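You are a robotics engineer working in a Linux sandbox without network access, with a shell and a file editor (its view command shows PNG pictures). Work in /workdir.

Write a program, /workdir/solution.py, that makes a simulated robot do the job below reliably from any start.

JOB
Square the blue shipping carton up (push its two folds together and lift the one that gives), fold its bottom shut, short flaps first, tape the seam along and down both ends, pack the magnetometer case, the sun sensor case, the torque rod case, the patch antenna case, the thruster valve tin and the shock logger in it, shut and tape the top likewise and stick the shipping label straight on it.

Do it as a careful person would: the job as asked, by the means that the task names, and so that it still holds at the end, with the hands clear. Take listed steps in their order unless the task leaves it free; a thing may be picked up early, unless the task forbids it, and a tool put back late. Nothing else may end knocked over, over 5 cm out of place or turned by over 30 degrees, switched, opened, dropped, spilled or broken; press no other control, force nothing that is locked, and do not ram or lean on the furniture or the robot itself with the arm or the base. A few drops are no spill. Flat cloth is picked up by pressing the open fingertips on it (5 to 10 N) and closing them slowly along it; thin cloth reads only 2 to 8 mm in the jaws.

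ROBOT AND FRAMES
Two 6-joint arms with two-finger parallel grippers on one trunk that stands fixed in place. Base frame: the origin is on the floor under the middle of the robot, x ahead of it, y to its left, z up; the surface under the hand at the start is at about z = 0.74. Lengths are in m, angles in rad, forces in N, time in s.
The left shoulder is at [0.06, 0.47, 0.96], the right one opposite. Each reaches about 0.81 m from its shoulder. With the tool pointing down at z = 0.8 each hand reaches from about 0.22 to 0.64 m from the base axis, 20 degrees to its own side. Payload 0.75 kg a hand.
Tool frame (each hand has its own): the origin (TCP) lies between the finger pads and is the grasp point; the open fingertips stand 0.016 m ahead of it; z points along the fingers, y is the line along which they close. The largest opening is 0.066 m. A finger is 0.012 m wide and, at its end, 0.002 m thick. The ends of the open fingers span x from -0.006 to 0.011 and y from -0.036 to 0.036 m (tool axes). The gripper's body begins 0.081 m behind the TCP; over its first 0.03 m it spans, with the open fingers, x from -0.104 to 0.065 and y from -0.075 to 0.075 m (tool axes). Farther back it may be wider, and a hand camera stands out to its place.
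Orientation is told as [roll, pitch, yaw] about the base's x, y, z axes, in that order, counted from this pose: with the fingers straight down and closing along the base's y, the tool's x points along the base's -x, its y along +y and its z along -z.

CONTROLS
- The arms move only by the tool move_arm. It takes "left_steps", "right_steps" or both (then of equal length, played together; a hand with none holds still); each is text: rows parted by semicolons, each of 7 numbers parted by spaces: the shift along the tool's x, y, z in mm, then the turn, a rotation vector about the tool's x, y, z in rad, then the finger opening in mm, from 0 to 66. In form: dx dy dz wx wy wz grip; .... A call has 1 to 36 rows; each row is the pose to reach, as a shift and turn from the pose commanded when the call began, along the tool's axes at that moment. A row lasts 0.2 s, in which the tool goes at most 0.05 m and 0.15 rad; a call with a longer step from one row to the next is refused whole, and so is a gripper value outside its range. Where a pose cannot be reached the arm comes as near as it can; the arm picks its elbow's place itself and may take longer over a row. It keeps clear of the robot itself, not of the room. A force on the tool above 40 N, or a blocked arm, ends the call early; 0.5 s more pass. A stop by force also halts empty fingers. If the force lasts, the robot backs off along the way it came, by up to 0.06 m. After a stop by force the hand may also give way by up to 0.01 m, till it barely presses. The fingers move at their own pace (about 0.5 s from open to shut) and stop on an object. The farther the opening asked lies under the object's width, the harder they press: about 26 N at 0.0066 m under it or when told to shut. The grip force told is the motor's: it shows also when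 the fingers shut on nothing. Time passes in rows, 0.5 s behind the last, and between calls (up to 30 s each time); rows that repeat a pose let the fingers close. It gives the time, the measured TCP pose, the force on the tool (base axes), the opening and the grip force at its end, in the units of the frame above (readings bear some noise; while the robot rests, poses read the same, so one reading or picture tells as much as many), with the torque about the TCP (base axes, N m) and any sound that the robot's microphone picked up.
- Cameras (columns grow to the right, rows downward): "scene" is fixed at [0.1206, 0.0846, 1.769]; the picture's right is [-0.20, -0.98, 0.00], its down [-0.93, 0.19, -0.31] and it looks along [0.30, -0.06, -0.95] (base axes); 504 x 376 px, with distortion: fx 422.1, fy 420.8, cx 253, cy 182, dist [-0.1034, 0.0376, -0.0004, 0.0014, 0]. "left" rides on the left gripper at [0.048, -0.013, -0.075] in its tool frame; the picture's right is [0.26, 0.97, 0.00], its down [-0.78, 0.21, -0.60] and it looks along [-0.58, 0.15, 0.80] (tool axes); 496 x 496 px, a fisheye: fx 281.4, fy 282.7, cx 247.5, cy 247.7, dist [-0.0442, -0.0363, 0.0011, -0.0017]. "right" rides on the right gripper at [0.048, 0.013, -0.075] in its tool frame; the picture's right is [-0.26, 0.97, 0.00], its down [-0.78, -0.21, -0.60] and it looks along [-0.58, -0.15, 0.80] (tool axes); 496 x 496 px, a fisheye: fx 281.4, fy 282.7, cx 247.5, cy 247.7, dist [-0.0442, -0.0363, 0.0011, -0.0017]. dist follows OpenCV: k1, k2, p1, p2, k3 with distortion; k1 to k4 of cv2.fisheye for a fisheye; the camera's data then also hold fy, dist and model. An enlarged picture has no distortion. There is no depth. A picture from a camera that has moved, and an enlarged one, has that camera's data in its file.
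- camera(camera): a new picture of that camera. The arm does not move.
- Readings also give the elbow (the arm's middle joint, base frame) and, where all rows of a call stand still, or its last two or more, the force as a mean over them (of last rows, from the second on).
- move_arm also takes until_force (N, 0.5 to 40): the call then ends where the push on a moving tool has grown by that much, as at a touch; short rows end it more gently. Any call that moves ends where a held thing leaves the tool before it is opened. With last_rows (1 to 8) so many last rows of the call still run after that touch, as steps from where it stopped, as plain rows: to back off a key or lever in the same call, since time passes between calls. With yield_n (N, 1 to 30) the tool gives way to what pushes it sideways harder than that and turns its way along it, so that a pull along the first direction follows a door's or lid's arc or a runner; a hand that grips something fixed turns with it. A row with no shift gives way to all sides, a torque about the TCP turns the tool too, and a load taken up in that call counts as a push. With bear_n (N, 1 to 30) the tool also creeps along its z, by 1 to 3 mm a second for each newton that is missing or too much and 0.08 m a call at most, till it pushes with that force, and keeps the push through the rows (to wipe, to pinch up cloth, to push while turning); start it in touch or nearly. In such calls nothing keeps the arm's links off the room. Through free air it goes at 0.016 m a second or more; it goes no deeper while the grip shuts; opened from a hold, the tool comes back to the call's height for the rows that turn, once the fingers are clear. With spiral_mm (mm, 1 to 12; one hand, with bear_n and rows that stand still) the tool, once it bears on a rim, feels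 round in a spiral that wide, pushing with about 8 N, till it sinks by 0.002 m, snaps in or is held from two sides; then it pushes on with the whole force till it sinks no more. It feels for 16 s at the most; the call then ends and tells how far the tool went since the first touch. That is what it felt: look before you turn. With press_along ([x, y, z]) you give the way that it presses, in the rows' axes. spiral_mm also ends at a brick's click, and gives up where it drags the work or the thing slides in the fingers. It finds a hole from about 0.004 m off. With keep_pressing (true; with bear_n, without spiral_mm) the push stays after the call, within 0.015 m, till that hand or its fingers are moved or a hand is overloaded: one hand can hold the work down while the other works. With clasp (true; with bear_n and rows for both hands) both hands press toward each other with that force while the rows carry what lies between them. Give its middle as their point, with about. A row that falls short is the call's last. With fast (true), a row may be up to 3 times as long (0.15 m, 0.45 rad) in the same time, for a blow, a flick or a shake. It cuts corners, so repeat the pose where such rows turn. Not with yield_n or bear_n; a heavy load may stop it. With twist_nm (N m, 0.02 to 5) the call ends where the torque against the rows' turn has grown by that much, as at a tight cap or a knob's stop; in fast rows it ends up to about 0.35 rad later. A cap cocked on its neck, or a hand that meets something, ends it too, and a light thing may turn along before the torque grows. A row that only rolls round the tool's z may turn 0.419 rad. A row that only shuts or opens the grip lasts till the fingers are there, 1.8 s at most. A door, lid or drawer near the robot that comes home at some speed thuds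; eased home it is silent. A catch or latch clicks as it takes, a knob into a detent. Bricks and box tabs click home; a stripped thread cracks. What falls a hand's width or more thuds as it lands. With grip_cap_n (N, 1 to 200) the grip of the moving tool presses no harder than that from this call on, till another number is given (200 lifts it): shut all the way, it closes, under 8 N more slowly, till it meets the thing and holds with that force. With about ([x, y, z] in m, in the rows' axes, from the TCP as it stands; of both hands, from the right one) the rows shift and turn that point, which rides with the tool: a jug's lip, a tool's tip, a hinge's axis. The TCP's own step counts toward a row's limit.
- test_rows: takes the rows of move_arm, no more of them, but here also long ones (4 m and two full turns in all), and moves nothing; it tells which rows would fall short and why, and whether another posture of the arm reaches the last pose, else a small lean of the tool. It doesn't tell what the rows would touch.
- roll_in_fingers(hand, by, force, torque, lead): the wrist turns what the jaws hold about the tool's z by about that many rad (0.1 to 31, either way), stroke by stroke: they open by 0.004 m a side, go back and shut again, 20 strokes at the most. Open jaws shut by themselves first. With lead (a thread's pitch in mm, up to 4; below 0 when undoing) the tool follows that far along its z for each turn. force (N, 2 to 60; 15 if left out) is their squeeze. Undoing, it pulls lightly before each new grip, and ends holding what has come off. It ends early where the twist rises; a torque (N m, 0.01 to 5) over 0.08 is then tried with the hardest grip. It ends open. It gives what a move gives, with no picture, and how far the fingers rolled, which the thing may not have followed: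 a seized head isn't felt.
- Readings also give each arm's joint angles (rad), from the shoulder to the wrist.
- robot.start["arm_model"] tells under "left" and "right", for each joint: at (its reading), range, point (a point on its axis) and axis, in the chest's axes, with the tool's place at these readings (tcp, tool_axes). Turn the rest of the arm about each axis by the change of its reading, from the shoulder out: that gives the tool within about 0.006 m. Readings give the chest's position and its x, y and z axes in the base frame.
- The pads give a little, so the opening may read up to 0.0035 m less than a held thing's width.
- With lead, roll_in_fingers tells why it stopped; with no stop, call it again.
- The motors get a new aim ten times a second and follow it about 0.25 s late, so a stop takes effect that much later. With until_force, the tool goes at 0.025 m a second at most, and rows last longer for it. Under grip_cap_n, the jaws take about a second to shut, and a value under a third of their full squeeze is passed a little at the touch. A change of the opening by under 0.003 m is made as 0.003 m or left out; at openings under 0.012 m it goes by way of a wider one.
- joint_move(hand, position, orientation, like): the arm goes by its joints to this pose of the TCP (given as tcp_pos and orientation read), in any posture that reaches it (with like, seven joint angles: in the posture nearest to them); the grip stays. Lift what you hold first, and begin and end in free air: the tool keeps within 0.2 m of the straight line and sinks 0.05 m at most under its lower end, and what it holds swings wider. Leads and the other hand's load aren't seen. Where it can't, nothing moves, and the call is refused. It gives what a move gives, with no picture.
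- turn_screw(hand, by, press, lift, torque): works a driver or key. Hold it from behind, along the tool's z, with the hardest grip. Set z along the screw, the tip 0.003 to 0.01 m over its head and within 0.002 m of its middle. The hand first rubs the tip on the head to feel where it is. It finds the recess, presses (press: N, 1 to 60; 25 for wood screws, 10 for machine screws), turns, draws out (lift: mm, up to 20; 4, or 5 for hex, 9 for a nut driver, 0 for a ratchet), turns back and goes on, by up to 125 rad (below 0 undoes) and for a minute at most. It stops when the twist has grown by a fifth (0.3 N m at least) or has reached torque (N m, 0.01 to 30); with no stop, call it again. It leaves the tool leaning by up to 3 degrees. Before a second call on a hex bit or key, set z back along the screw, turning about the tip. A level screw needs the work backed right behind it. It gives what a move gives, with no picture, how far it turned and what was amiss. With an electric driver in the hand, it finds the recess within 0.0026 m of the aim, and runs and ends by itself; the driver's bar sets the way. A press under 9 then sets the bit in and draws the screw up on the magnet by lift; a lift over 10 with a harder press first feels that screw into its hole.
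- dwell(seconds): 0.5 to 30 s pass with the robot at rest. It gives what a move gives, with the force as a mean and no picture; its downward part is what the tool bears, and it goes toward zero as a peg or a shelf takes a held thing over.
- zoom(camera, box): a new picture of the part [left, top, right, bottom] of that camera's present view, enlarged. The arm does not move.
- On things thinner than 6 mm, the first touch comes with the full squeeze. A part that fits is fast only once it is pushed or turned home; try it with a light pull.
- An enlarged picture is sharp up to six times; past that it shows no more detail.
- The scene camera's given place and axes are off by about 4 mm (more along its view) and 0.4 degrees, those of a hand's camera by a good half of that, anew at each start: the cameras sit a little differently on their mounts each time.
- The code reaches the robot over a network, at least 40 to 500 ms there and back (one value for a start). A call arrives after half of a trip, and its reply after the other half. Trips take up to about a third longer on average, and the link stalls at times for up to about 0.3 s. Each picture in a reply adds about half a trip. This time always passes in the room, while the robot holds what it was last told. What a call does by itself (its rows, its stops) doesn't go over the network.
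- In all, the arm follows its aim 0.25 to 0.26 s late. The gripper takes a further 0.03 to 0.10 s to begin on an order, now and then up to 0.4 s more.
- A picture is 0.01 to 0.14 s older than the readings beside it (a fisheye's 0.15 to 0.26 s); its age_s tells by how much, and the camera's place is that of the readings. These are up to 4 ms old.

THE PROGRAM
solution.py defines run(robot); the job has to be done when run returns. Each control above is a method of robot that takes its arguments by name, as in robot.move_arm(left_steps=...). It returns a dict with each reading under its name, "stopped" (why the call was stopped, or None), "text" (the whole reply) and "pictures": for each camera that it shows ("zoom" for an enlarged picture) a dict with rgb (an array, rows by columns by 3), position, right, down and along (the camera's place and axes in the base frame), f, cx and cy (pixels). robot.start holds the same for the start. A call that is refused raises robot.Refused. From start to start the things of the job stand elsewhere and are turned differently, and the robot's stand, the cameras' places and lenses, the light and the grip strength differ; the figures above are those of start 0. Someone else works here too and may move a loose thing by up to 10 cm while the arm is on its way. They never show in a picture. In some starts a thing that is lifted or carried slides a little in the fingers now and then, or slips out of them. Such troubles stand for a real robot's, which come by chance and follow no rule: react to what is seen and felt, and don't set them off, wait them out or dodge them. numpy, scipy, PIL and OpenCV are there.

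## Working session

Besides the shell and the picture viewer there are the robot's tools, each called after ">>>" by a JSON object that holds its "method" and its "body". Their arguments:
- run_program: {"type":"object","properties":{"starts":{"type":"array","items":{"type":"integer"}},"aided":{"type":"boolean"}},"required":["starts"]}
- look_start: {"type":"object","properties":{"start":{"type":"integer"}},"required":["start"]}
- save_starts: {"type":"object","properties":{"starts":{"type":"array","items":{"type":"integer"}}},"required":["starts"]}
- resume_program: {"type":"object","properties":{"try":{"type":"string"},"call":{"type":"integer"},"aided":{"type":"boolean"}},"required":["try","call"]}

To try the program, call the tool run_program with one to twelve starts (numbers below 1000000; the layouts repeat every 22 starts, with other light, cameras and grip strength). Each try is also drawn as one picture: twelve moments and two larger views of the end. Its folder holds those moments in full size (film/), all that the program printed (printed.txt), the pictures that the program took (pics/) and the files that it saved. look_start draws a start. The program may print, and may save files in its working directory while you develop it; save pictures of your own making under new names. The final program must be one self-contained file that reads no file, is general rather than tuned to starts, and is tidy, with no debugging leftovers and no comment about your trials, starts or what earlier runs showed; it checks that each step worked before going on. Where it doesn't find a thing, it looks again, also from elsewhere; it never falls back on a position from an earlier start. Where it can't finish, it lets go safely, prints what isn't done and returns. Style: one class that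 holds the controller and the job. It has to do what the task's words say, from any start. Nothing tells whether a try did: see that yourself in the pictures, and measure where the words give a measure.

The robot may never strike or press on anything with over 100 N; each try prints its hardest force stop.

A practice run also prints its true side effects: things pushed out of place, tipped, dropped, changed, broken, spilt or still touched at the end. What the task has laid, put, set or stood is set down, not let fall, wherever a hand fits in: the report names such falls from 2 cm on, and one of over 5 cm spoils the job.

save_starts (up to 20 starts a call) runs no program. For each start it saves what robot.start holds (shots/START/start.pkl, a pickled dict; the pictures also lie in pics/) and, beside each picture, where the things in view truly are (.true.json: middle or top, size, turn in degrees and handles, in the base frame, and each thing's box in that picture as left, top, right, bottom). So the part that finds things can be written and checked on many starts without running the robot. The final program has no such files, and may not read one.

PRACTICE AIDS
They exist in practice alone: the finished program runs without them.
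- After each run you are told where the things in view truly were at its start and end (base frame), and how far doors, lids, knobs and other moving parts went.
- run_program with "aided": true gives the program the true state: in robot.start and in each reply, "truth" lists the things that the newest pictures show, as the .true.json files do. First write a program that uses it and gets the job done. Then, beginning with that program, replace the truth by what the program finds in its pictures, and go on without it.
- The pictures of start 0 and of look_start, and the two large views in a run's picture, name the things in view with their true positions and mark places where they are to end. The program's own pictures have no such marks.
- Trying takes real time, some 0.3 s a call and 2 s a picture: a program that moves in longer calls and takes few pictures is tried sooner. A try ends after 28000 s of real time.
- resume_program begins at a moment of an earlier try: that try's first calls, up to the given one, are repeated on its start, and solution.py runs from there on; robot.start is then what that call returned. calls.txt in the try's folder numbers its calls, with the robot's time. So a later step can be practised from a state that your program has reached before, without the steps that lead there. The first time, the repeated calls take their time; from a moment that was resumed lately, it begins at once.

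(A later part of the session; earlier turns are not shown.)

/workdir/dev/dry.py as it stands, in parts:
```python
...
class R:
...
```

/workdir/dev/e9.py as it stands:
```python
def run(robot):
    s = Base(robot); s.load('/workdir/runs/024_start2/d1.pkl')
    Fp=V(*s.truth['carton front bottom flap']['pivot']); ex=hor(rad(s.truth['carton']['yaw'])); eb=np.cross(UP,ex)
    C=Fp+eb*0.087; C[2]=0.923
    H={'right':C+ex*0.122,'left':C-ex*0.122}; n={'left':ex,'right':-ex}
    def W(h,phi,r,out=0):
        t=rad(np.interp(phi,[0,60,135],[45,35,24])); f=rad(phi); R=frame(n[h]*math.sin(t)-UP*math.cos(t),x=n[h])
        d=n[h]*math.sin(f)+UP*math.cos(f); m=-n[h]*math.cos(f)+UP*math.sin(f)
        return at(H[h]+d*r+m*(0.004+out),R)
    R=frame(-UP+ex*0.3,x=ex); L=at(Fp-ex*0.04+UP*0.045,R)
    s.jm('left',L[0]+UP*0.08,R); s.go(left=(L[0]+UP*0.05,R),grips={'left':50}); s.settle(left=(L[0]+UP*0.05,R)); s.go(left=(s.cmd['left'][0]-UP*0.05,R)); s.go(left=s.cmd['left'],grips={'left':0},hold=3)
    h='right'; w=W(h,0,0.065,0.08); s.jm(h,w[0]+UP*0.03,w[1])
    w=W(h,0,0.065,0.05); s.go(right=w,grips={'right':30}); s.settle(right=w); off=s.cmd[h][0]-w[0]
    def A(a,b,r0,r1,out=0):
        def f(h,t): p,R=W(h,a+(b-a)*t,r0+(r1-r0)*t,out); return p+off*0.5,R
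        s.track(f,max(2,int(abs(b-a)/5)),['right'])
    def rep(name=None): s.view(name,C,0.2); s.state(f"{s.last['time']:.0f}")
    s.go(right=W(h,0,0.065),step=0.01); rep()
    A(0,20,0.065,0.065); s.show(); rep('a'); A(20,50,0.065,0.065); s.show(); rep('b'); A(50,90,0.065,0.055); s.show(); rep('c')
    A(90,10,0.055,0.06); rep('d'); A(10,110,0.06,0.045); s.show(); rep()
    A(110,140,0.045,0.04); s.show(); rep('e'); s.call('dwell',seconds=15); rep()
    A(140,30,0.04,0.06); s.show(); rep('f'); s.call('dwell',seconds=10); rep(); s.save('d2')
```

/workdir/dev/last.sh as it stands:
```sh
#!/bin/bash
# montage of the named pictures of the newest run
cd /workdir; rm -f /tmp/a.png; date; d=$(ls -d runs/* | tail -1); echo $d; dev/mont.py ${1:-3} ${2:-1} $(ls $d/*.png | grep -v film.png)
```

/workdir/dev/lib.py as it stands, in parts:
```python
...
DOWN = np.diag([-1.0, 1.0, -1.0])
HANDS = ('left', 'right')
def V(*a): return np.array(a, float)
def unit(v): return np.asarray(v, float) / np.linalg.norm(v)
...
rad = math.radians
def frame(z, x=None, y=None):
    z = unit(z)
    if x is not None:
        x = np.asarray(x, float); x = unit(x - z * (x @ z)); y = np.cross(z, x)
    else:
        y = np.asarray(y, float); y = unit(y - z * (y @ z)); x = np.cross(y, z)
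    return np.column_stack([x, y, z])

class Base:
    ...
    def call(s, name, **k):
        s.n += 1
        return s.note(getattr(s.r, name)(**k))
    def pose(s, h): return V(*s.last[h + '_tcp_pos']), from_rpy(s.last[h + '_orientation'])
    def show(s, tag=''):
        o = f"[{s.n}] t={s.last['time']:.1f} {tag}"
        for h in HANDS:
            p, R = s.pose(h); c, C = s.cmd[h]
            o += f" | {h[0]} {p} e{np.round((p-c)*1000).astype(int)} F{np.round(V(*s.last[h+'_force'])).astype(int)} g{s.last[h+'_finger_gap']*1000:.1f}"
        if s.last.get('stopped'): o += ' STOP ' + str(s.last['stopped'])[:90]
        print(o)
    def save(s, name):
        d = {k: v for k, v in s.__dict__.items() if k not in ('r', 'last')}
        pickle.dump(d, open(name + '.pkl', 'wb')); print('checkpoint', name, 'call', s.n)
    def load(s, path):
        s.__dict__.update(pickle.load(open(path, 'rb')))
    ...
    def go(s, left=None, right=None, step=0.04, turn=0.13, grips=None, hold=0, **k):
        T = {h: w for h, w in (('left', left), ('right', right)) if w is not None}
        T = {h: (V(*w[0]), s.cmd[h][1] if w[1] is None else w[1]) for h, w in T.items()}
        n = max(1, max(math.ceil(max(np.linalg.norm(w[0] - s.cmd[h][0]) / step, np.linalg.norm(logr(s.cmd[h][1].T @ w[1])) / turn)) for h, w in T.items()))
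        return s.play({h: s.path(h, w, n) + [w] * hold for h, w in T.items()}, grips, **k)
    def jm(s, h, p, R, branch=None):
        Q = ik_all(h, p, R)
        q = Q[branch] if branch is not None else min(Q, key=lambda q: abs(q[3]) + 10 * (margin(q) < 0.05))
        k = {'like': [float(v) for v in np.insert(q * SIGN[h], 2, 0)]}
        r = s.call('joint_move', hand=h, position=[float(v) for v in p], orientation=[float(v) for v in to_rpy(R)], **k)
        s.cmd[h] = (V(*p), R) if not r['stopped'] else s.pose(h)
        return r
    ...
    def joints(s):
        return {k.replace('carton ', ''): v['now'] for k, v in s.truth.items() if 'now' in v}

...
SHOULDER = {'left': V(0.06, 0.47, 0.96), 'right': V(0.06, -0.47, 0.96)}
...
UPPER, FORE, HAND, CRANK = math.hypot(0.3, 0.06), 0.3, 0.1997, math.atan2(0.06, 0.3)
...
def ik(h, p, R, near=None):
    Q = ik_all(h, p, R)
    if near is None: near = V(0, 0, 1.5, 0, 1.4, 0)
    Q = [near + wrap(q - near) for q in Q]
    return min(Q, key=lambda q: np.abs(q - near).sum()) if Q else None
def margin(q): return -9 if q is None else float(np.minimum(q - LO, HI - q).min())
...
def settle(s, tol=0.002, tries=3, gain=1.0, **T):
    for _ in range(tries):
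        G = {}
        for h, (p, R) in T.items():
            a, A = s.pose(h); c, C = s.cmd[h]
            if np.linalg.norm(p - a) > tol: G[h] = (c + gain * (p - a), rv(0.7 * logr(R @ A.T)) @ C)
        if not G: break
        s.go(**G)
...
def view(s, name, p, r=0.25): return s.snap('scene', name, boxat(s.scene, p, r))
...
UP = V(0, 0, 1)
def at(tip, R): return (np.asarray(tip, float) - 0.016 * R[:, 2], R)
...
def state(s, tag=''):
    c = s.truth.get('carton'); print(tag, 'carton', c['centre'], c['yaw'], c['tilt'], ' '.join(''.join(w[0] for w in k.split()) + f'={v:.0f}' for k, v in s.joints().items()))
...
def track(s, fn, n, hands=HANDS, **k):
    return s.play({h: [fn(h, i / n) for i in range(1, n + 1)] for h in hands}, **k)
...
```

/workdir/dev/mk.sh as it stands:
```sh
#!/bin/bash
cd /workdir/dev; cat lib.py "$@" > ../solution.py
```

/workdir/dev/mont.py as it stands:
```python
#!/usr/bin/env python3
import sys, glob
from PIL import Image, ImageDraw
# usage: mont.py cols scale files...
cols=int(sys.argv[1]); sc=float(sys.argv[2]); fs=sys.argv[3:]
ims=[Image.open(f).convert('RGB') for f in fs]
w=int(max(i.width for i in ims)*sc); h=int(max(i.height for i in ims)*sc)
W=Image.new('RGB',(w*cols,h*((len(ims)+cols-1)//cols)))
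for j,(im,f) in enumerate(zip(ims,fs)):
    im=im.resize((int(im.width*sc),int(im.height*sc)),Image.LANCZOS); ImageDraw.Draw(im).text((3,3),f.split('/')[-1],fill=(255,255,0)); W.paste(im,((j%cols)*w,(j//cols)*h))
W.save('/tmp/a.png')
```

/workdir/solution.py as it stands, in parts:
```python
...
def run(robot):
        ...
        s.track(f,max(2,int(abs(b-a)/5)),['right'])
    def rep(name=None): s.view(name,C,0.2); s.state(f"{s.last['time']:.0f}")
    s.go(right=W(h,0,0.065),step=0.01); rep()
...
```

>>> {"method": "resume_program", "body": {"try": "024_start2", "call": 65, "aided": true}}

```text
start 2: the program ran to its end; ended at 183 s after 30 calls; force stops 0; side effects: none; picture: runs/026_start2/film.png
truly, at the start (base frame, m): blue shipping carton middle [0.418, 0.073, 0.742], turned -103.0 degrees; magnetometer case middle [0.372, 0.307, 0.754], turned 64.0 degrees; blue shipping carton inside top [0.374, 0.083, 0.828], turned -103.0 degrees; sun sensor case middle [0.615, 0.26, 0.753], turned -177.0 degrees; torque rod case middle [0.668, 0.43, 0.754], turned -19.0 degrees; patch antenna case middle [0.534, 0.288, 0.751], turned 175.0 degrees; thruster valve tin middle [0.454, 0.323, 0.756], turned -95.0 degrees; shock logger middle [0.411, 0.509, 0.75], turned -163.0 degrees; shipping label middle [0.696, -0.345, 0.815], turned -66.0 degrees; blue shipping carton back bottom flap middle [0.288, -0.072, 0.752], turned to 0.0 degrees (shut 90.0, open 0.0); blue shipping carton back wall middle [0.38, -0.093, 0.752], turned to 178.0 degrees (shut 90.0, open 0.0); blue shipping carton front bottom flap middle [0.326, 0.094, 0.742], turned to 0.0 degrees (shut 90.0, open 0.0); blue shipping carton left bottom flap middle [0.338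, 0.127, 0.749], turned to 0.0 degrees (shut 90.0, open 0.0); blue shipping carton back top flap middle [0.471, -0.114, 0.752], turned to 0.0 degrees (shut 90.0, open 0.0); blue shipping carton left wall middle [0.426, 0.107, 0.749], turned to 2.0 degrees (shut 90.0, open 0.0); blue shipping carton front top flap middle [0.509, 0.052, 0.742], turned to 0.0 degrees (shut 90.0, open 0.0)
truly, at the end (base frame, m): blue shipping carton middle [0.25, 0.033, 0.876], turned -72.0 degrees; magnetometer case middle [0.372, 0.307, 0.754], turned 64.0 degrees; blue shipping carton inside top [0.332, 0.059, 0.921], turned -72.0 degrees; sun sensor case middle [0.615, 0.26, 0.753], turned -177.0 degrees; torque rod case middle [0.668, 0.43, 0.754], turned -19.0 degrees; patch antenna case middle [0.534, 0.288, 0.751], turned 175.0 degrees; thruster valve tin middle [0.454, 0.323, 0.756], turned -95.0 degrees; shock logger middle [0.411, 0.509, 0.75], turned -163.0 degrees; shipping label middle [0.696, -0.345, 0.815], turned -66.0 degrees; blue shipping carton front bottom flap middle [0.25, 0.033, 0.97], turned to -0.0 degrees (shut 90.0, open 0.0); blue shipping carton right bottom flap middle [0.373, -0.074, 0.966], turned to 1.5 degrees (shut 90.0, open 0.0); blue shipping carton right wall middle [0.373, -0.075, 0.876], turned to 77.3 degrees (shut 90.0, open 0.0); blue shipping carton left bottom flap middle [0.299, 0.156, 0.966], turned to 1.3 degrees (shut 90.0, open 0.0); blue shipping carton back bottom flap middle [0.423, 0.05, 0.97], turned to -1.3 degrees (shut 90.0, open 0.0); blue shipping carton right top flap middle [0.373, -0.075, 0.787], turned to 0.5 degrees (shut 90.0, open 0.0); blue shipping carton left wall middle [0.299, 0.157, 0.876], turned to 77.3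 degrees (shut 90.0, open 0.0)
truly, parts that move: blue shipping carton back bottom flap turns from 90 (shut) to 0 (open) degrees: 0 at the start, -1.3 to 0 on the way, -1.3 at the end; blue shipping carton back wall turns from 90 (shut) to 0 (open) degrees: 178 at the start, 102.4 to 178 on the way, 102.7 at the end; blue shipping carton front bottom flap turns from 90 (shut) to 0 (open) degrees: 0 at the start, 0 to 0.2 on the way, -0 at the end; blue shipping carton left bottom flap turns from 90 (shut) to 0 (open) degrees: 0 at the start, 0 to 1.3 on the way, 1.3 at the end; blue shipping carton back top flap turns from 90 (shut) to 0 (open) degrees: 0 at the start, 0 to 0 on the way, 0 at the end; blue shipping carton left wall turns from 90 (shut) to 0 (open) degrees: 2 at the start, 2 to 77.6 on the way, 77.3 at the end; blue shipping carton front top flap turns from 90 (shut) to 0 (open) degrees: 0 at the start, 0 to 0 on the way, 0 at the end; blue shipping carton right bottom flap turns from 90 (shut) to 0 (open) degrees: -0 at the start, -0 to 1.5 on the way, 1.5 at the end
133 carton [0.257, -0.031, 0.877] -72.0 90 lw=78 rw=78 bw=102 ltf=0 rbf=0 lbf=1 bbf=-1 btf=1 rtf=0 fbf=-0 ftf=1
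[78] t=134.7  | l [0.268 0.022 1.008] e[ 1  1 -4] F[-1  1  1] g0.0 | r [ 0.366 -0.132  0.991] e[-2 -4 -6] F[-4 -4 -1] g29.8
135 carton [0.254, -0.006, 0.877] -72.0 90 lw=78 rw=78 bw=102 ltf=0 rbf=1 lbf=1 bbf=-1 btf=1 rtf=0 fbf=-0 ftf=1
[80] t=136.9  | l [0.268 0.022 1.007] e[ 1  1 -5] F[0 1 1] g0.0 | r [ 0.363 -0.102  0.975] e[-2 -4 -6] F[-5 -4  0] g29.8
137 carton [0.251, 0.022, 0.876] -72.0 90 lw=78 rw=78 bw=102 ltf=0 rbf=1 lbf=1 bbf=-1 btf=1 rtf=0 fbf=-0 ftf=1
[82] t=139.5  | l [0.268 0.022 1.007] e[ 1  1 -5] F[0 0 0] g0.0 | r [ 0.363 -0.092  0.936] e[-2 -2 -5] F[-3 -2  1] g29.8
140 carton [0.25, 0.032, 0.876] -72.0 90 lw=78 rw=77 bw=103 ltf=0 rbf=2 lbf=1 bbf=-1 btf=1 rtf=0 fbf=-0 ftf=1
144 carton [0.25, 0.033, 0.876] -72.0 90 lw=77 rw=77 bw=103 ltf=0 rbf=2 lbf=1 bbf=-1 btf=1 rtf=0 fbf=-0 ftf=1
[86] t=148.7  | l [0.268 0.022 1.006] e[ 1  1 -6] F[0 1 2] g0.0 | r [ 0.364 -0.103  0.92 ] e[-2 -3 -5] F[-3 -3  1] g29.8
149 carton [0.25, 0.033, 0.876] -72.0 90 lw=77 rw=77 bw=103 ltf=0 rbf=2 lbf=1 bbf=-1 btf=1 rtf=0 fbf=-0 ftf=1
[88] t=150.8  | l [0.267 0.022 1.006] e[ 1  1 -6] F[-1  1  1] g0.0 | r [ 0.367 -0.114  0.907] e[ 0  0 -2] F[1 0 1] g29.8
151 carton [0.25, 0.033, 0.876] -72.0 90 lw=77 rw=77 bw=103 ltf=0 rbf=2 lbf=1 bbf=-1 btf=1 rtf=0 fbf=-0 ftf=1
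167 carton [0.25, 0.033, 0.876] -72.0 90 lw=77 rw=77 bw=103 ltf=0 rbf=2 lbf=1 bbf=-1 btf=1 rtf=0 fbf=-0 ftf=1
[92] t=172.1  | l [0.268 0.022 1.005] e[ 1  1 -7] F[0 1 0] g0.0 | r [ 0.369 -0.119  0.971] e[  1   1 -19] F[5 3 0] g29.8
172 carton [0.25, 0.033, 0.876] -72.0 90 lw=77 rw=77 bw=103 ltf=0 rbf=2 lbf=1 bbf=-1 btf=1 rtf=0 fbf=-0 ftf=1
183 carton [0.25, 0.033, 0.876] -72.0 90 lw=77 rw=77 bw=103 ltf=0 rbf=2 lbf=1 bbf=-1 btf=1 rtf=0 fbf=-0 ftf=1
checkpoint d2 call 95
```

```bash
cd /workdir; dev/last.sh 3 0.8
```

```text
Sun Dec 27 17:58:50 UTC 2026
runs/026_start2
```

View /tmp/a.png

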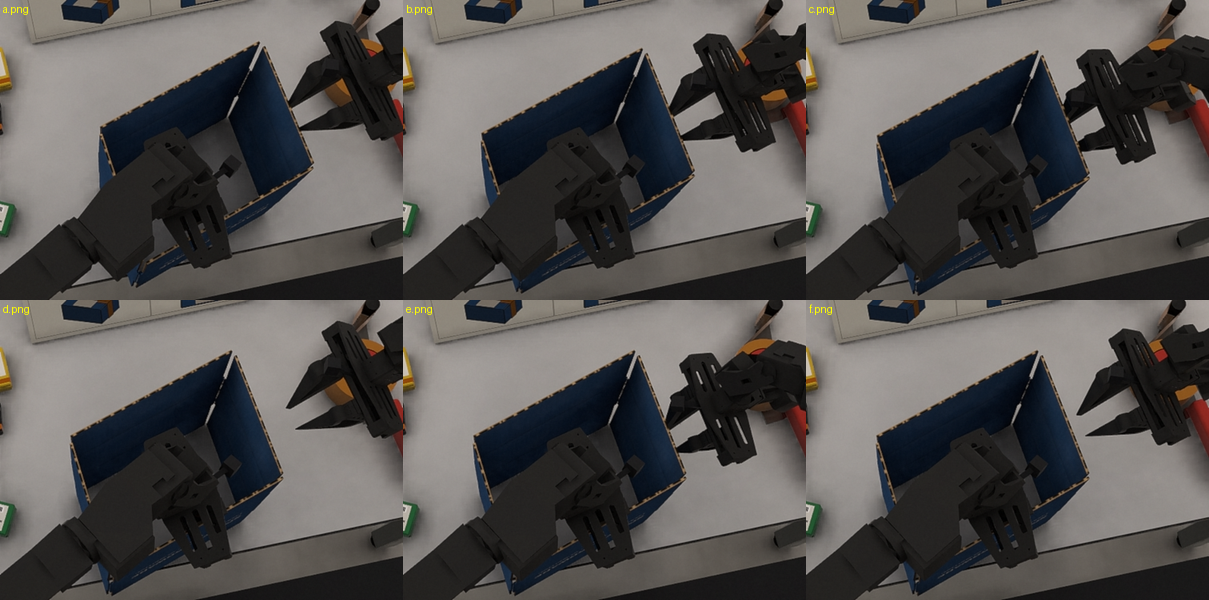

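```bash
cd /workdir/dev; cat >> lib.py <<'E'
def high(h, p, R, z):
    p = V(p[0], p[1], max(z, p[2])); d = SHOULDER[h] - p; d[2] = 0
    for k in np.arange(0, 0.3, 0.01):
        if margin(ik(h, p + unit(d) * k, R)) > 0.03 and np.linalg.norm(p + unit(d) * k - R[:, 2] * HAND - SHOULDER[h]) < 0.59: return p + unit(d) * k
    return p
def travel(s, h, p, R, z=1.08, branch=None, g=None):
    c, C = s.cmd[h]
    if c[2] < z - 0.01: s.go(**{h: (high(h, c, C, z), C)})
    s.jm(h, high(h, p, R, z), R, branch); s.go(**{h: (p, R)}, grips=None if g is None else {h: g})
Base.travel = travel
E
python3 - <<'E'
s=open('e9.py').read()
s=s.replace("s.jm('left',L[0]+UP*0.08,R); s.go(left=(L[0]+UP*0.05,R),grips={'left':50});","s.travel('left',L[0]+UP*0.05,R,g=50);")
s=s.replace("s.jm(h,w[0]+UP*0.03,w[1])","s.travel(h,*w); s.show()")
open('e9.py','w').write(s)
E
./mk.sh e9.py; ./dry.py 2 /workdir/runs/024_start2/d1.pkl 2>&1 | cut -c1-150| tail -1
```

```text
dry ok 55.4
```

>>> {"method": "resume_program", "body": {"try": "024_start2", "call": 65, "aided": true}}

```text
start 2: the program ran to its end; ended at 185 s after 31 calls; force stops 0; side effects: ship carton front bottom is still touched; picture: runs/027_start2/film.png
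truly, at the start (base frame, m): blue shipping carton middle [0.418, 0.073, 0.742], turned -103.0 degrees; magnetometer case middle [0.372, 0.307, 0.754], turned 64.0 degrees; blue shipping carton inside top [0.374, 0.083, 0.828], turned -103.0 degrees; sun sensor case middle [0.615, 0.26, 0.753], turned -177.0 degrees; torque rod case middle [0.668, 0.43, 0.754], turned -19.0 degrees; patch antenna case middle [0.534, 0.288, 0.751], turned 175.0 degrees; thruster valve tin middle [0.454, 0.323, 0.756], turned -95.0 degrees; shock logger middle [0.411, 0.509, 0.75], turned -163.0 degrees; shipping label middle [0.696, -0.345, 0.815], turned -66.0 degrees; blue shipping carton back bottom flap middle [0.288, -0.072, 0.752], turned to 0.0 degrees (shut 90.0, open 0.0); blue shipping carton back wall middle [0.38, -0.093, 0.752], turned to 178.0 degrees (shut 90.0, open 0.0); blue shipping carton front bottom flap middle [0.326, 0.094, 0.742], turned to 0.0 degrees (shut 90.0, open 0.0); blue shipping carton left bottom flap middle [0.338, 0.127, 0.749], turned to 0.0 degrees (shut 90.0, open 0.0); blue shipping carton back top flap middle [0.471, -0.114, 0.752], turned to 0.0 degrees (shut 90.0, open 0.0); blue shipping carton left wall middle [0.426, 0.107, 0.749], turned to 2.0 degrees (shut 90.0, open 0.0); blue shipping carton front top flap middle [0.509, 0.052, 0.742], turned to 0.0 degrees (shut 90.0, open 0.0)
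truly, at the end (base frame, m): blue shipping carton middle [0.266, -0.024, 0.876], turned -83.0 degrees; magnetometer case middle [0.372, 0.307, 0.754], turned 64.0 degrees; blue shipping carton inside top [0.352, -0.014, 0.921], turned -83.0 degrees; sun sensor case middle [0.615, 0.26, 0.753], turned -177.0 degrees; torque rod case middle [0.668, 0.43, 0.754], turned -19.0 degrees; patch antenna case middle [0.534, 0.288, 0.751], turned 175.0 degrees; thruster valve tin middle [0.454, 0.323, 0.756], turned -95.0 degrees; shock logger middle [0.411, 0.509, 0.75], turned -163.0 degrees; shipping label middle [0.696, -0.345, 0.815], turned -66.0 degrees; blue shipping carton right bottom flap middle [0.347, -0.088, 0.966], turned to -0.2 degrees (shut 90.0, open 0.0); blue shipping carton front bottom flap middle [0.269, -0.024, 0.97], turned to 3.5 degrees (shut 90.0, open 0.0); blue shipping carton right wall middle [0.348, -0.088, 0.876], turned to 124.3 degrees (shut 90.0, open 0.0); blue shipping carton left bottom flap middle [0.316, 0.153, 0.966], turned to 0.0 degrees (shut 90.0, open 0.0); blue shipping carton back bottom flap middle [0.398, 0.089, 0.97], turned to -1.2 degrees (shut 90.0, open 0.0); blue shipping carton right top flap middle [0.347, -0.088, 0.787], turned to 0.5 degrees (shut 90.0, open 0.0); blue shipping carton left wall middle [0.316, 0.153, 0.876], turned to 124.3 degrees (shut 90.0, open 0.0)
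truly, parts that move: blue shipping carton back bottom flap turns from 90 (shut) to 0 (open) degrees: 0 at the start, -1.3 to 0 on the way, -1.2 at the end; blue shipping carton back wall turns from 90 (shut) to 0 (open) degrees: 178 at the start, 93.6 to 178 on the way, 93.6 at the end; blue shipping carton front bottom flap turns from 90 (shut) to 0 (open) degrees: 0 at the start, 0 to 3.5 on the way, 3.5 at the end; blue shipping carton left bottom flap turns from 90 (shut) to 0 (open) degrees: 0 at the start, 0 to 0 on the way, 0 at the end; blue shipping carton back top flap turns from 90 (shut) to 0 (open) degrees: 0 at the start, 0 to 0 on the way, 0 at the end; blue shipping carton left wall turns from 90 (shut) to 0 (open) degrees: 2 at the start, 2 to 128.3 on the way, 124.3 at the end; blue shipping carton front top flap turns from 90 (shut) to 0 (open) degrees: 0 at the start, -0.1 to 1.2 on the way, -0.1 at the end; blue shipping carton right bottom flap turns from 90 (shut) to 0 (open) degrees: -0 at the start, -0.2 to 2.2 on the way, -0.2 at the end
[74] t=130.7  | l [0.268 0.021 1.009] e[ 1  0 -3] F[1 2 5] g2.4 | r [ 0.377 -0.235  1.   ] e[-1 -2  0] F[2 0 3] g49.8
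135 carton [0.267, -0.024, 0.876] -83.0 90 lw=86 rw=86 bw=94 ltf=0 rbf=2 lbf=0 bbf=-1 btf=1 rtf=0 fbf=3 ftf=1
[79] t=136.2  | l [0.268 0.021 1.009] e[ 1  0 -3] F[0 0 3] g2.4 | r [ 0.371 -0.134  0.993] e[ 0 -6 -7] F[-4 -5  0] g29.7
136 carton [0.267, -0.024, 0.876] -83.0 90 lw=104 rw=104 bw=94 ltf=0 rbf=1 lbf=0 bbf=-1 btf=1 rtf=0 fbf=3 ftf=1
[81] t=138.7  | l [0.268 0.021 1.009] e[ 2  0 -3] F[0 1 5] g2.4 | r [ 0.37  -0.103  0.978] e[ 2 -5 -5] F[-4 -5  0] g29.6
139 carton [0.267, -0.024, 0.876] -83.0 90 lw=124 rw=124 bw=94 ltf=0 rbf=0 lbf=0 bbf=-1 btf=1 rtf=0 fbf=3 ftf=1
[83] t=141.2  | l [0.268 0.021 1.009] e[ 1  0 -3] F[0 1 4] g2.4 | r [ 0.37  -0.095  0.941] e[ 2 -5 -3] F[-1 -4  3] g29.5
141 carton [0.267, -0.024, 0.876] -83.0 90 lw=128 rw=128 bw=94 ltf=0 rbf=-0 lbf=0 bbf=-1 btf=1 rtf=0 fbf=3 ftf=1
146 carton [0.266, -0.024, 0.876] -83.0 90 lw=100 rw=100 bw=94 ltf=0 rbf=1 lbf=0 bbf=-1 btf=1 rtf=0 fbf=3 ftf=1
[87] t=150.7  | l [0.269 0.022 1.009] e[ 2  1 -3] F[0 3 5] g2.4 | r [ 0.371 -0.103  0.937] e[ 2 -4  8] F[ -3 -10  17] g29.8
151 carton [0.268, -0.024, 0.876] -83.0 90 lw=124 rw=124 bw=94 ltf=0 rbf=0 lbf=0 bbf=-1 btf=1 rtf=0 fbf=3 ftf=1
[89] t=152.8  | l [0.269 0.021 1.009] e[ 2  0 -3] F[-1  0  2] g2.4 | r [ 0.372 -0.107  0.936] e[ 3  6 23] F[ 5  0 32] g29.8
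153 carton [0.268, -0.024, 0.876] -83.0 90 lw=124 rw=124 bw=94 ltf=0 rbf=0 lbf=0 bbf=-1 btf=1 rtf=0 fbf=3 ftf=1
169 carton [0.267, -0.024, 0.876] -83.0 90 lw=124 rw=118 bw=94 ltf=0 rbf=0 lbf=0 bbf=-1 btf=1 rtf=0 fbf=3 ftf=-0
[93] t=174.0  | l [0.268 0.021 1.009] e[ 1  0 -3] F[-1  2  3] g2.4 | r [ 0.372 -0.119  0.974] e[  2   1 -18] F[ 4  4 -1] g29.8
174 carton [0.266, -0.024, 0.876] -83.0 90 lw=124 rw=124 bw=94 ltf=0 rbf=-0 lbf=0 bbf=-1 btf=1 rtf=0 fbf=4 ftf=-0
185 carton [0.266, -0.024, 0.876] -83.0 90 lw=124 rw=124 bw=94 ltf=0 rbf=-0 lbf=0 bbf=-1 btf=1 rtf=0 fbf=4 ftf=-0
checkpoint d2 call 96
```

```bash
cd /workdir; dev/last.sh 3 0.8
```

```text
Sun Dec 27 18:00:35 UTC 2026
runs/027_start2
```

View /tmp/a.png

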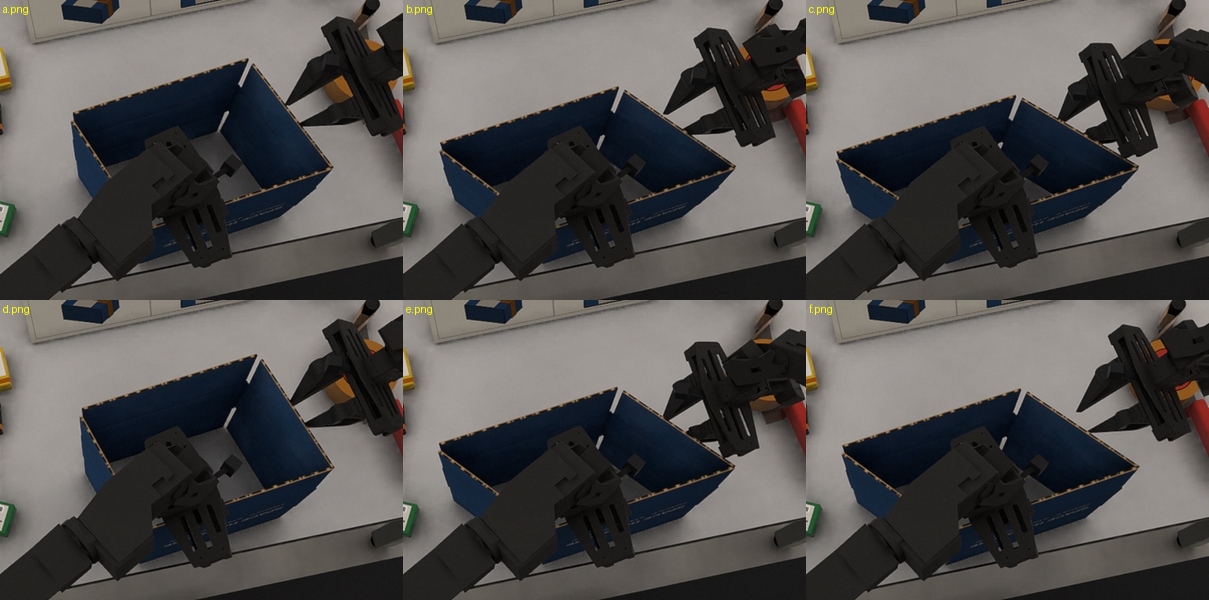

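```bash
cd /workdir/dev; cat > e9.py <<'E'
def run(robot):
    s = Base(robot); s.load('/workdir/runs/024_start2/d1.pkl')
    H0={h:V(*s.truth[f'carton {h} bottom flap']['pivot']) for h in HANDS}; C=(H0['left']+H0['right'])/2
    ex=-np.cross(UP,unit(s.truth['carton left bottom flap']['axis'])); n={'left':ex,'right':-ex}; print(ex)
    def W(h,phi,r,out=0):
        t=rad(np.interp(phi,[0,60,135],[45,35,24])); f=rad(phi); R=frame(n[h]*math.sin(t)-UP*math.cos(t),x=n[h])
        d=n[h]*math.sin(f)+UP*math.cos(f); m=-n[h]*math.cos(f)+UP*math.sin(f)
        k=np.clip(phi/25,0,1) if not s.k else 1; H=H0[h]*(1-k)+k*(C-n[h]*0.122)
        return at(H+d*r+m*(0.004+out),R)
    for h in HANDS: s.travel(h,*W(h,0,0.065,0.04),g=66)
    w={h:W(h,0,0.065,0.025) for h in HANDS}; s.go(**w); s.settle(**w)
    off={h:s.cmd[h][0]-w[h][0] for h in HANDS}; print(off)
    def A(a,b,r0,r1,out=0):
        def f(h,t): p,R=W(h,a+(b-a)*t,r0+(r1-r0)*t,out); return p+off[h]*0.5,R
        s.track(f,max(2,int(abs(b-a)/4)))
    def rep(name=None): s.view(name,C,0.2); s.state(f"{s.last['time']:.0f}"); return s.joints()
    A(0,12,0.065,0.065); s.show(); rep('a'); A(12,30,0.065,0.065); s.show(); rep('b'); s.k=1; A(30,60,0.065,0.065); s.show(); j=rep('c')
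    if j['left bottom flap']<30: return
    A(60,90,0.065,0.055); s.show(); rep('d')
    A(90,10,0.055,0.06); rep('e'); s.save('d2')
E
./mk.sh e9.py; ./dry.py 2 /workdir/runs/024_start2/d1.pkl 2>&1 | cut -c1-150| tail -1
```

```text
dry ok 9.700000000000001
```

>>> {"method": "resume_program", "body": {"try": "024_start2", "call": 65, "aided": true}}

```text
start 2: the program ran to its end; ended at 135 s after 15 calls; force stops 0; side effects: ship carton left bottom is still touched; ship carton back bottom is still touched; ship carton front bottom is still touched; ship carton right bottom is still touched; picture: runs/028_start2/film.png
truly, at the start (base frame, m): blue shipping carton middle [0.418, 0.073, 0.742], turned -103.0 degrees; magnetometer case middle [0.372, 0.307, 0.754], turned 64.0 degrees; blue shipping carton inside top [0.374, 0.083, 0.828], turned -103.0 degrees; sun sensor case middle [0.615, 0.26, 0.753], turned -177.0 degrees; torque rod case middle [0.668, 0.43, 0.754], turned -19.0 degrees; patch antenna case middle [0.534, 0.288, 0.751], turned 175.0 degrees; thruster valve tin middle [0.454, 0.323, 0.756], turned -95.0 degrees; shock logger middle [0.411, 0.509, 0.75], turned -163.0 degrees; shipping label middle [0.696, -0.345, 0.815], turned -66.0 degrees; blue shipping carton back bottom flap middle [0.288, -0.072, 0.752], turned to 0.0 degrees (shut 90.0, open 0.0); blue shipping carton back wall middle [0.38, -0.093, 0.752], turned to 178.0 degrees (shut 90.0, open 0.0); blue shipping carton front bottom flap middle [0.326, 0.094, 0.742], turned to 0.0 degrees (shut 90.0, open 0.0); blue shipping carton left bottom flap middle [0.338, 0.127, 0.749], turned to 0.0 degrees (shut 90.0, open 0.0); blue shipping carton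 back top flap middle [0.471, -0.114, 0.752], turned to 0.0 degrees (shut 90.0, open 0.0); blue shipping carton left wall middle [0.426, 0.107, 0.749], turned to 2.0 degrees (shut 90.0, open 0.0); blue shipping carton front top flap middle [0.509, 0.052, 0.742], turned to 0.0 degrees (shut 90.0, open 0.0)
truly, at the end (base frame, m): blue shipping carton middle [0.313, -0.027, 0.876], turned -49.0 degrees; magnetometer case middle [0.372, 0.307, 0.754], turned 64.0 degrees; blue shipping carton inside top [0.378, 0.03, 0.921], turned -49.0 degrees; sun sensor case middle [0.615, 0.26, 0.753], turned -177.0 degrees; torque rod case middle [0.668, 0.43, 0.754], turned -19.0 degrees; patch antenna case middle [0.534, 0.288, 0.751], turned 175.0 degrees; thruster valve tin middle [0.454, 0.323, 0.756], turned -95.0 degrees; shock logger middle [0.411, 0.509, 0.75], turned -163.0 degrees; shipping label middle [0.696, -0.345, 0.815], turned -66.0 degrees; blue shipping carton left bottom flap middle [0.317, 0.038, 0.965], turned to 11.6 degrees (shut 90.0, open 0.0); blue shipping carton front bottom flap middle [0.308, -0.032, 0.97], turned to -8.5 degrees (shut 90.0, open 0.0); blue shipping carton right bottom flap middle [0.477, -0.134, 0.966], turned to 5.6 degrees (shut 90.0, open 0.0); blue shipping carton left wall middle [0.319, 0.046, 0.876], turned to 35.3 degrees (shut 90.0, open 0.0); blue shipping carton back bottom flap middle [0.483, -0.063, 0.97], turned to -3.3 degrees (shut 90.0, open 0.0); blue shipping carton right wall middle [0.476, -0.138, 0.876], turned to 35.3 degrees (shut 90.0, open 0.0); blue shipping carton back wall middle [0.481, -0.064, 0.876], turned to 144.7 degrees (shut 90.0, open 0.0)
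truly, parts that move: blue shipping carton back bottom flap turns from 90 (shut) to 0 (open) degrees: 0 at the start, -5.3 to 0 on the way, -3.3 at the end; blue shipping carton back wall turns from 90 (shut) to 0 (open) degrees: 178 at the start, 102.4 to 178 on the way, 144.7 at the end; blue shipping carton front bottom flap turns from 90 (shut) to 0 (open) degrees: 0 at the start, -8.5 to 0.2 on the way, -8.5 at the end; blue shipping carton left bottom flap turns from 90 (shut) to 0 (open) degrees: 0 at the start, 0 to 13 on the way, 11.6 at the end; blue shipping carton back top flap turns from 90 (shut) to 0 (open) degrees: 0 at the start, 0 to 0 on the way, 0 at the end; blue shipping carton left wall turns from 90 (shut) to 0 (open) degrees: 2 at the start, 2 to 77.6 on the way, 35.3 at the end; blue shipping carton front top flap turns from 90 (shut) to 0 (open) degrees: 0 at the start, 0 to 0 on the way, 0 at the end; blue shipping carton right bottom flap turns from 90 (shut) to 0 (open) degrees: -0 at the start, -0 to 11.9 on the way, 5.6 at the end
[-0.13  -0.991  0.   ]
{'left': array([ 0.002, -0.005,  0.006]), 'right': array([0.003, 0.002, 0.008])}
[75] t=130.5  | l [0.362 0.089 0.995] e[ 0  4 -7] F[-4  5 -1] g66.0 | r [ 0.356 -0.161  0.996] e[-2 -5 -7] F[-4 -5  0] g65.8
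130 carton [0.262, -0.023, 0.876] -76.0 90 lw=70 rw=70 bw=110 ltf=0 rbf=7 lbf=8 bbf=-1 btf=1 rtf=0 fbf=-0 ftf=1
[77] t=132.2  | l [0.374 0.072 0.99 ] e[ 1  7 -7] F[-6  9 -1] g65.5 | r [ 0.348 -0.144  0.992] e[ 1 -8 -5] F[-2 -9  0] g65.3
132 carton [0.279, -0.012, 0.876] -70.0 90 lw=54 rw=54 bw=126 ltf=0 rbf=12 lbf=13 bbf=-5 btf=1 rtf=0 fbf=-6 ftf=1
[79] t=134.6  | l [0.37  0.042 0.982] e[1 3 6] F[-6 10 10] g65.1 | r [ 0.355 -0.117  0.977] e[ 5 -8  1] F[-3 -8  5] g66.0
135 carton [0.313, -0.027, 0.876] -49.0 90 lw=35 rw=35 bw=145 ltf=0 rbf=6 lbf=12 bbf=-3 btf=1 rtf=0 fbf=-8 ftf=1
```

```bash
cd /workdir; dev/last.sh 3 0.8
```

```text
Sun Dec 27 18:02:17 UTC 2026
runs/028_start2
```

View /tmp/a.png

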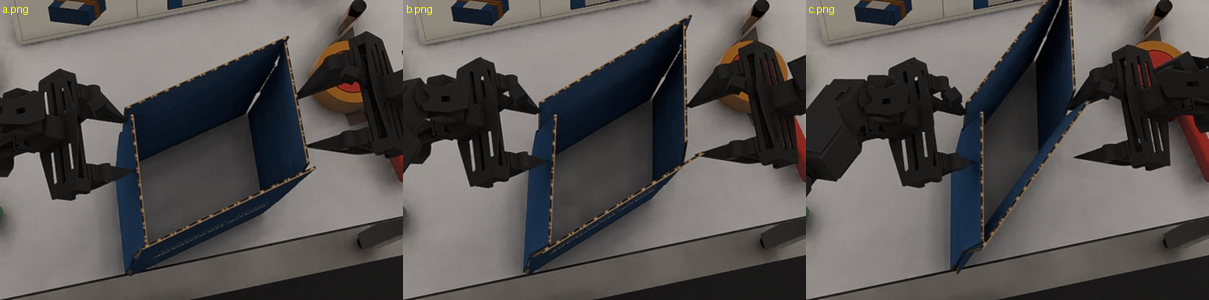

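```bash
cd /workdir/dev; cat > e9.py <<'E'
def run(robot):
    s = Base(robot); s.load('/workdir/runs/024_start2/d1.pkl')
    H0={h:V(*s.truth[f'carton {h} bottom flap']['pivot']) for h in HANDS}; C=(H0['left']+H0['right'])/2
    ex=-np.cross(UP,unit(s.truth['carton left bottom flap']['axis'])); n={'left':ex,'right':-ex}; eb=np.cross(UP,ex)
    def rep(name=None): s.view(name,C,0.2); s.state(f"{s.last['time']:.0f}"); return s.joints()
    R=frame(-UP,y=-ex)
    for h in HANDS: s.travel(h,*at(H0[h]+UP*0.11,R),g=50)
    s.settle(**{h:at(H0[h]+UP*0.11,R) for h in HANDS})
    s.go(**{h:(s.cmd[h][0]-UP*0.06,R) for h in HANDS}); s.go(**s.cmd,grips={'left':0,'right':0},hold=3); s.show(); rep()
    C=V(0.38,-0.02,0.923); ex=V(0,-1,0); n={'left':ex,'right':-ex}; R=DOWN; H={h:C-n[h]*0.122 for h in HANDS}
    w={h:at(H[h]+UP*0.055,R) for h in HANDS}; s.go(**w,step=0.01); s.settle(**w); s.show(); rep('a')
    s.go(left=(s.cmd['left'][0]-UP*0.015,R),step=0.01); s.show(); rep()
    s.go(right=s.cmd['right'],grips={'right':40},hold=2); s.go(right=(s.cmd['right'][0]+UP*0.08,R)); rep(); s.save('d2')
    def W(h,phi,r,out=0):
        t=rad(np.interp(phi,[0,60,135],[45,35,24])); f=rad(phi); R=frame(n[h]*math.sin(t)-UP*math.cos(t),x=n[h])
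        d=n[h]*math.sin(f)+UP*math.cos(f); m=-n[h]*math.cos(f)+UP*math.sin(f)
        return at(H[h]+d*r+m*(0.004+out),R)
    h='right'; w=W(h,0,0.065,0.04); s.travel(h,*w,g=30); s.settle(right=w); off=s.cmd[h][0]-w[0]
    def A(a,b,r0,r1,out=0):
        def f(h,t): p,R=W(h,a+(b-a)*t,r0+(r1-r0)*t,out); return p+off*0.5,R
        s.track(f,max(2,int(abs(b-a)/4)),['right'])
    s.go(right=W(h,0,0.065),step=0.01)
    A(0,12,0.065,0.065); s.show(); rep(); A(12,30,0.065,0.065); s.show(); rep('b'); A(30,60,0.065,0.065); s.show(); j=rep('c')
    if j['right bottom flap']<30: return
    A(60,90,0.065,0.055); s.show(); rep('d')
    A(90,10,0.055,0.06); rep('e'); A(10,110,0.06,0.045); s.show(); rep()
    A(110,140,0.045,0.04); s.show(); rep('f'); s.call('dwell',seconds=15); rep()
    A(140,30,0.04,0.06); s.show(); rep('g'); s.call('dwell',seconds=10); rep(); s.save('d3')
E
./mk.sh e9.py; ./dry.py 2 /workdir/runs/024_start2/d1.pkl 2>&1 | cut -c1-150| tail -1
```

```text
dry ok 18.6
```

>>> {"method": "resume_program", "body": {"try": "024_start2", "call": 65, "aided": true}}

```text
start 2: the program ran to its end; ended at 153 s after 34 calls; force stops 1, the hardest at 42 N; side effects: ship carton left bottom is still touched; ship carton right bottom is still touched; ship carton front bottom is still touched; picture: runs/029_start2/film.png
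truly, at the start (base frame, m): blue shipping carton middle [0.418, 0.073, 0.742], turned -103.0 degrees; magnetometer case middle [0.372, 0.307, 0.754], turned 64.0 degrees; blue shipping carton inside top [0.374, 0.083, 0.828], turned -103.0 degrees; sun sensor case middle [0.615, 0.26, 0.753], turned -177.0 degrees; torque rod case middle [0.668, 0.43, 0.754], turned -19.0 degrees; patch antenna case middle [0.534, 0.288, 0.751], turned 175.0 degrees; thruster valve tin middle [0.454, 0.323, 0.756], turned -95.0 degrees; shock logger middle [0.411, 0.509, 0.75], turned -163.0 degrees; shipping label middle [0.696, -0.345, 0.815], turned -66.0 degrees; blue shipping carton back bottom flap middle [0.288, -0.072, 0.752], turned to 0.0 degrees (shut 90.0, open 0.0); blue shipping carton back wall middle [0.38, -0.093, 0.752], turned to 178.0 degrees (shut 90.0, open 0.0); blue shipping carton front bottom flap middle [0.326, 0.094, 0.742], turned to 0.0 degrees (shut 90.0, open 0.0); blue shipping carton left bottom flap middle [0.338, 0.127, 0.749], turned to 0.0 degrees (shut 90.0, open 0.0); blue shipping carton back top flap middle [0.471, -0.114, 0.752], turned to 0.0 degrees (shut 90.0, open 0.0); blue shipping carton left wall middle [0.426, 0.107, 0.749], turned to 2.0 degrees (shut 90.0, open 0.0); blue shipping carton front top flap middle [0.509, 0.052, 0.742], turned to 0.0 degrees (shut 90.0, open 0.0)
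truly, at the end (base frame, m): blue shipping carton middle [0.342, 0.009, 0.876], turned -73.0 degrees; magnetometer case middle [0.372, 0.307, 0.754], turned 64.0 degrees; blue shipping carton inside top [0.425, 0.034, 0.921], turned -73.0 degrees; sun sensor case middle [0.615, 0.26, 0.753], turned -177.0 degrees; torque rod case middle [0.668, 0.43, 0.754], turned -19.0 degrees; patch antenna case middle [0.534, 0.288, 0.751], turned 175.0 degrees; thruster valve tin middle [0.454, 0.323, 0.756], turned -95.0 degrees; shock logger middle [0.411, 0.509, 0.75], turned -163.0 degrees; shipping label middle [0.696, -0.345, 0.815], turned -66.0 degrees; blue shipping carton left bottom flap middle [0.393, 0.111, 0.966], turned to 6.3 degrees (shut 90.0, open 0.0); blue shipping carton right bottom flap middle [0.464, -0.106, 0.964], turned to 15.8 degrees (shut 90.0, open 0.0); blue shipping carton front bottom flap middle [0.34, 0.008, 0.97], turned to -2.9 degrees (shut 90.0, open 0.0); blue shipping carton right wall middle [0.463, -0.118, 0.876], turned to 65.9 degrees (shut 90.0, open 0.0); blue shipping carton left wall middle [0.393, 0.115, 0.876], turned to 65.9 degrees (shut 90.0, open 0.0); blue shipping carton back bottom flap middle [0.517, -0.01, 0.97], turned to -4.7 degrees (shut 90.0, open 0.0); blue shipping carton back wall middle [0.514, -0.011, 0.876], turned to 114.1 degrees (shut 90.0, open 0.0)
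truly, parts that move: blue shipping carton back bottom flap turns from 90 (shut) to 0 (open) degrees: 0 at the start, -4.7 to 0 on the way, -4.7 at the end; blue shipping carton back wall turns from 90 (shut) to 0 (open) degrees: 178 at the start, 90.7 to 178 on the way, 114.1 at the end; blue shipping carton front bottom flap turns from 90 (shut) to 0 (open) degrees: 0 at the start, -2.9 to 0.2 on the way, -2.9 at the end; blue shipping carton left bottom flap turns from 90 (shut) to 0 (open) degrees: 0 at the start, -6.9 to 6.3 on the way, 6.3 at the end; blue shipping carton back top flap turns from 90 (shut) to 0 (open) degrees: 0 at the start, 0 to 0 on the way, 0 at the end; blue shipping carton left wall turns from 90 (shut) to 0 (open) degrees: 2 at the start, 2 to 89.3 on the way, 65.9 at the end; blue shipping carton front top flap turns from 90 (shut) to 0 (open) degrees: 0 at the start, 0 to 0 on the way, 0 at the end; blue shipping carton right bottom flap turns from 90 (shut) to 0 (open) degrees: -0 at the start, -0 to 15.8 on the way, 15.8 at the end
[75] t=129.8  | l [0.345 0.087 1.003] e[  1  -2 -10] F[ 2 -2  2] g2.4 | r [ 0.368 -0.155  1.005] e[ 0  1 -4] F[0 2 4] g2.6
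130 carton [0.271, -0.028, 0.876] -85.0 90 lw=78 rw=78 bw=102 ltf=0 rbf=0 lbf=-3 bbf=-1 btf=1 rtf=0 fbf=0 ftf=1
[80] t=134.4  | l [0.382 0.101 1.001] e[-13 -12  29] F[-6 -2 31] g3.0 | r [ 0.386 -0.142  1.002] e[ 19 -11  36] F[12 -4 34] g2.7
134 carton [0.298, -0.028, 0.874] -90.0 90 lw=88 rw=88 bw=92 ltf=0 rbf=5 lbf=-7 bbf=-1 btf=1 rtf=0 fbf=0 ftf=1
[82] t=135.9  | l [0.383 0.101 1.002] e[0 0 0] F[-5  6  0] g2.5 | r [ 0.385 -0.143  1.003] e[ 18 -12  37] F[-2 -3  4] g2.6 STOP stopped in row 2 (left hand): the force on the tool passed its limit at 42 N (the readings
136 carton [0.297, -0.026, 0.876] -91.0 91 lw=89 rw=89 bw=91 ltf=0 rbf=2 lbf=-6 bbf=-1 btf=1 rtf=0 fbf=0 ftf=1
139 carton [0.302, -0.031, 0.879] -88.0 91 lw=89 rw=89 bw=91 ltf=0 rbf=1 lbf=-5 bbf=-1 btf=1 rtf=0 fbf=0 ftf=1
checkpoint d2 call 86
[94] t=148.4  | l [0.384 0.101 1.004] e[1 0 2] F[-4  5  3] g2.4 | r [ 0.382 -0.15   0.996] e[ 1 -7 -6] F[-4 -6  0] g30.4
148 carton [0.329, -0.023, 0.878] -75.0 91 lw=76 rw=76 bw=104 ltf=0 rbf=8 lbf=-3 bbf=-1 btf=1 rtf=0 fbf=0 ftf=1
[96] t=150.1  | l [0.387 0.105 1.003] e[4 4 2] F[-3  7  1] g3.5 | r [ 0.385 -0.134  0.992] e[  4 -11  -4] F[ -3 -12   4] g30.2
150 carton [0.334, -0.009, 0.876] -75.0 90 lw=73 rw=73 bw=107 ltf=0 rbf=10 lbf=2 bbf=-1 btf=1 rtf=0 fbf=0 ftf=1
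[98] t=152.5  | l [0.389 0.108 1.003] e[5 7 1] F[-3  9  2] g5.5 | r [ 0.395 -0.115  0.977] e[ 14 -18   2] F[  0 -18   8] g29.8
152 carton [0.342, 0.008, 0.876] -73.0 90 lw=66 rw=66 bw=114 ltf=0 rbf=16 lbf=6 bbf=-5 btf=1 rtf=0 fbf=-3 ftf=1
```

```bash
cd /workdir; dev/last.sh 4 0.7
```

```text
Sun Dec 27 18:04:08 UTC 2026
runs/029_start2
```

View /tmp/a.png

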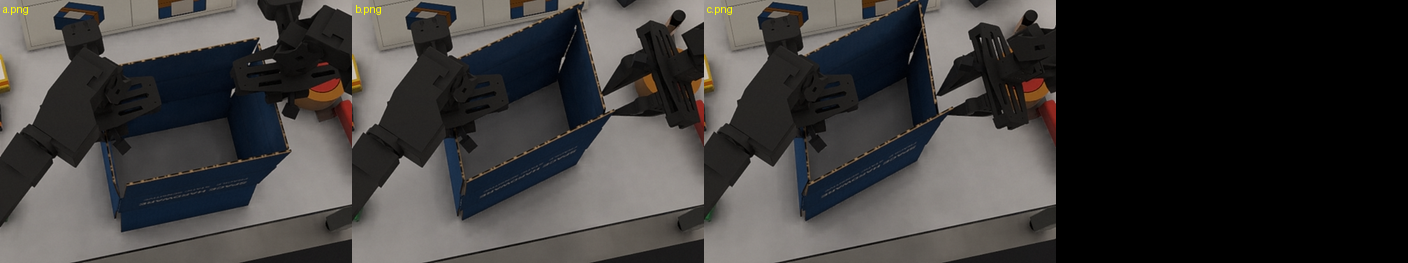

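```bash
cd /workdir/dev; python3 - <<'E'
s=open('e9.py').read()
s=s.replace("w={h:at(H[h]+UP*0.055,R) for h in HANDS}; s.go(**w,step=0.01); s.settle(**w); s.show(); rep('a')",
"w={h:(V(*H[h][:2],s.pose(h)[0][2]+0.004),R) for h in HANDS}; s.go(**w,step=0.01); s.show(); rep('a')")
s=s.replace("s.cmd['left'][0]-UP*0.015","s.cmd['left'][0]-UP*0.018")
s=s.replace("s.go(right=W(h,0,0.065),step=0.01)","rep(); s.go(right=W(h,0,0.065),step=0.01); rep()")
open('e9.py','w').write(s)
E
./mk.sh e9.py; ./dry.py 2 /workdir/runs/024_start2/d1.pkl 2>&1 | cut -c1-150| tail -1
```

```text
dry ok 18.800000000000004
```

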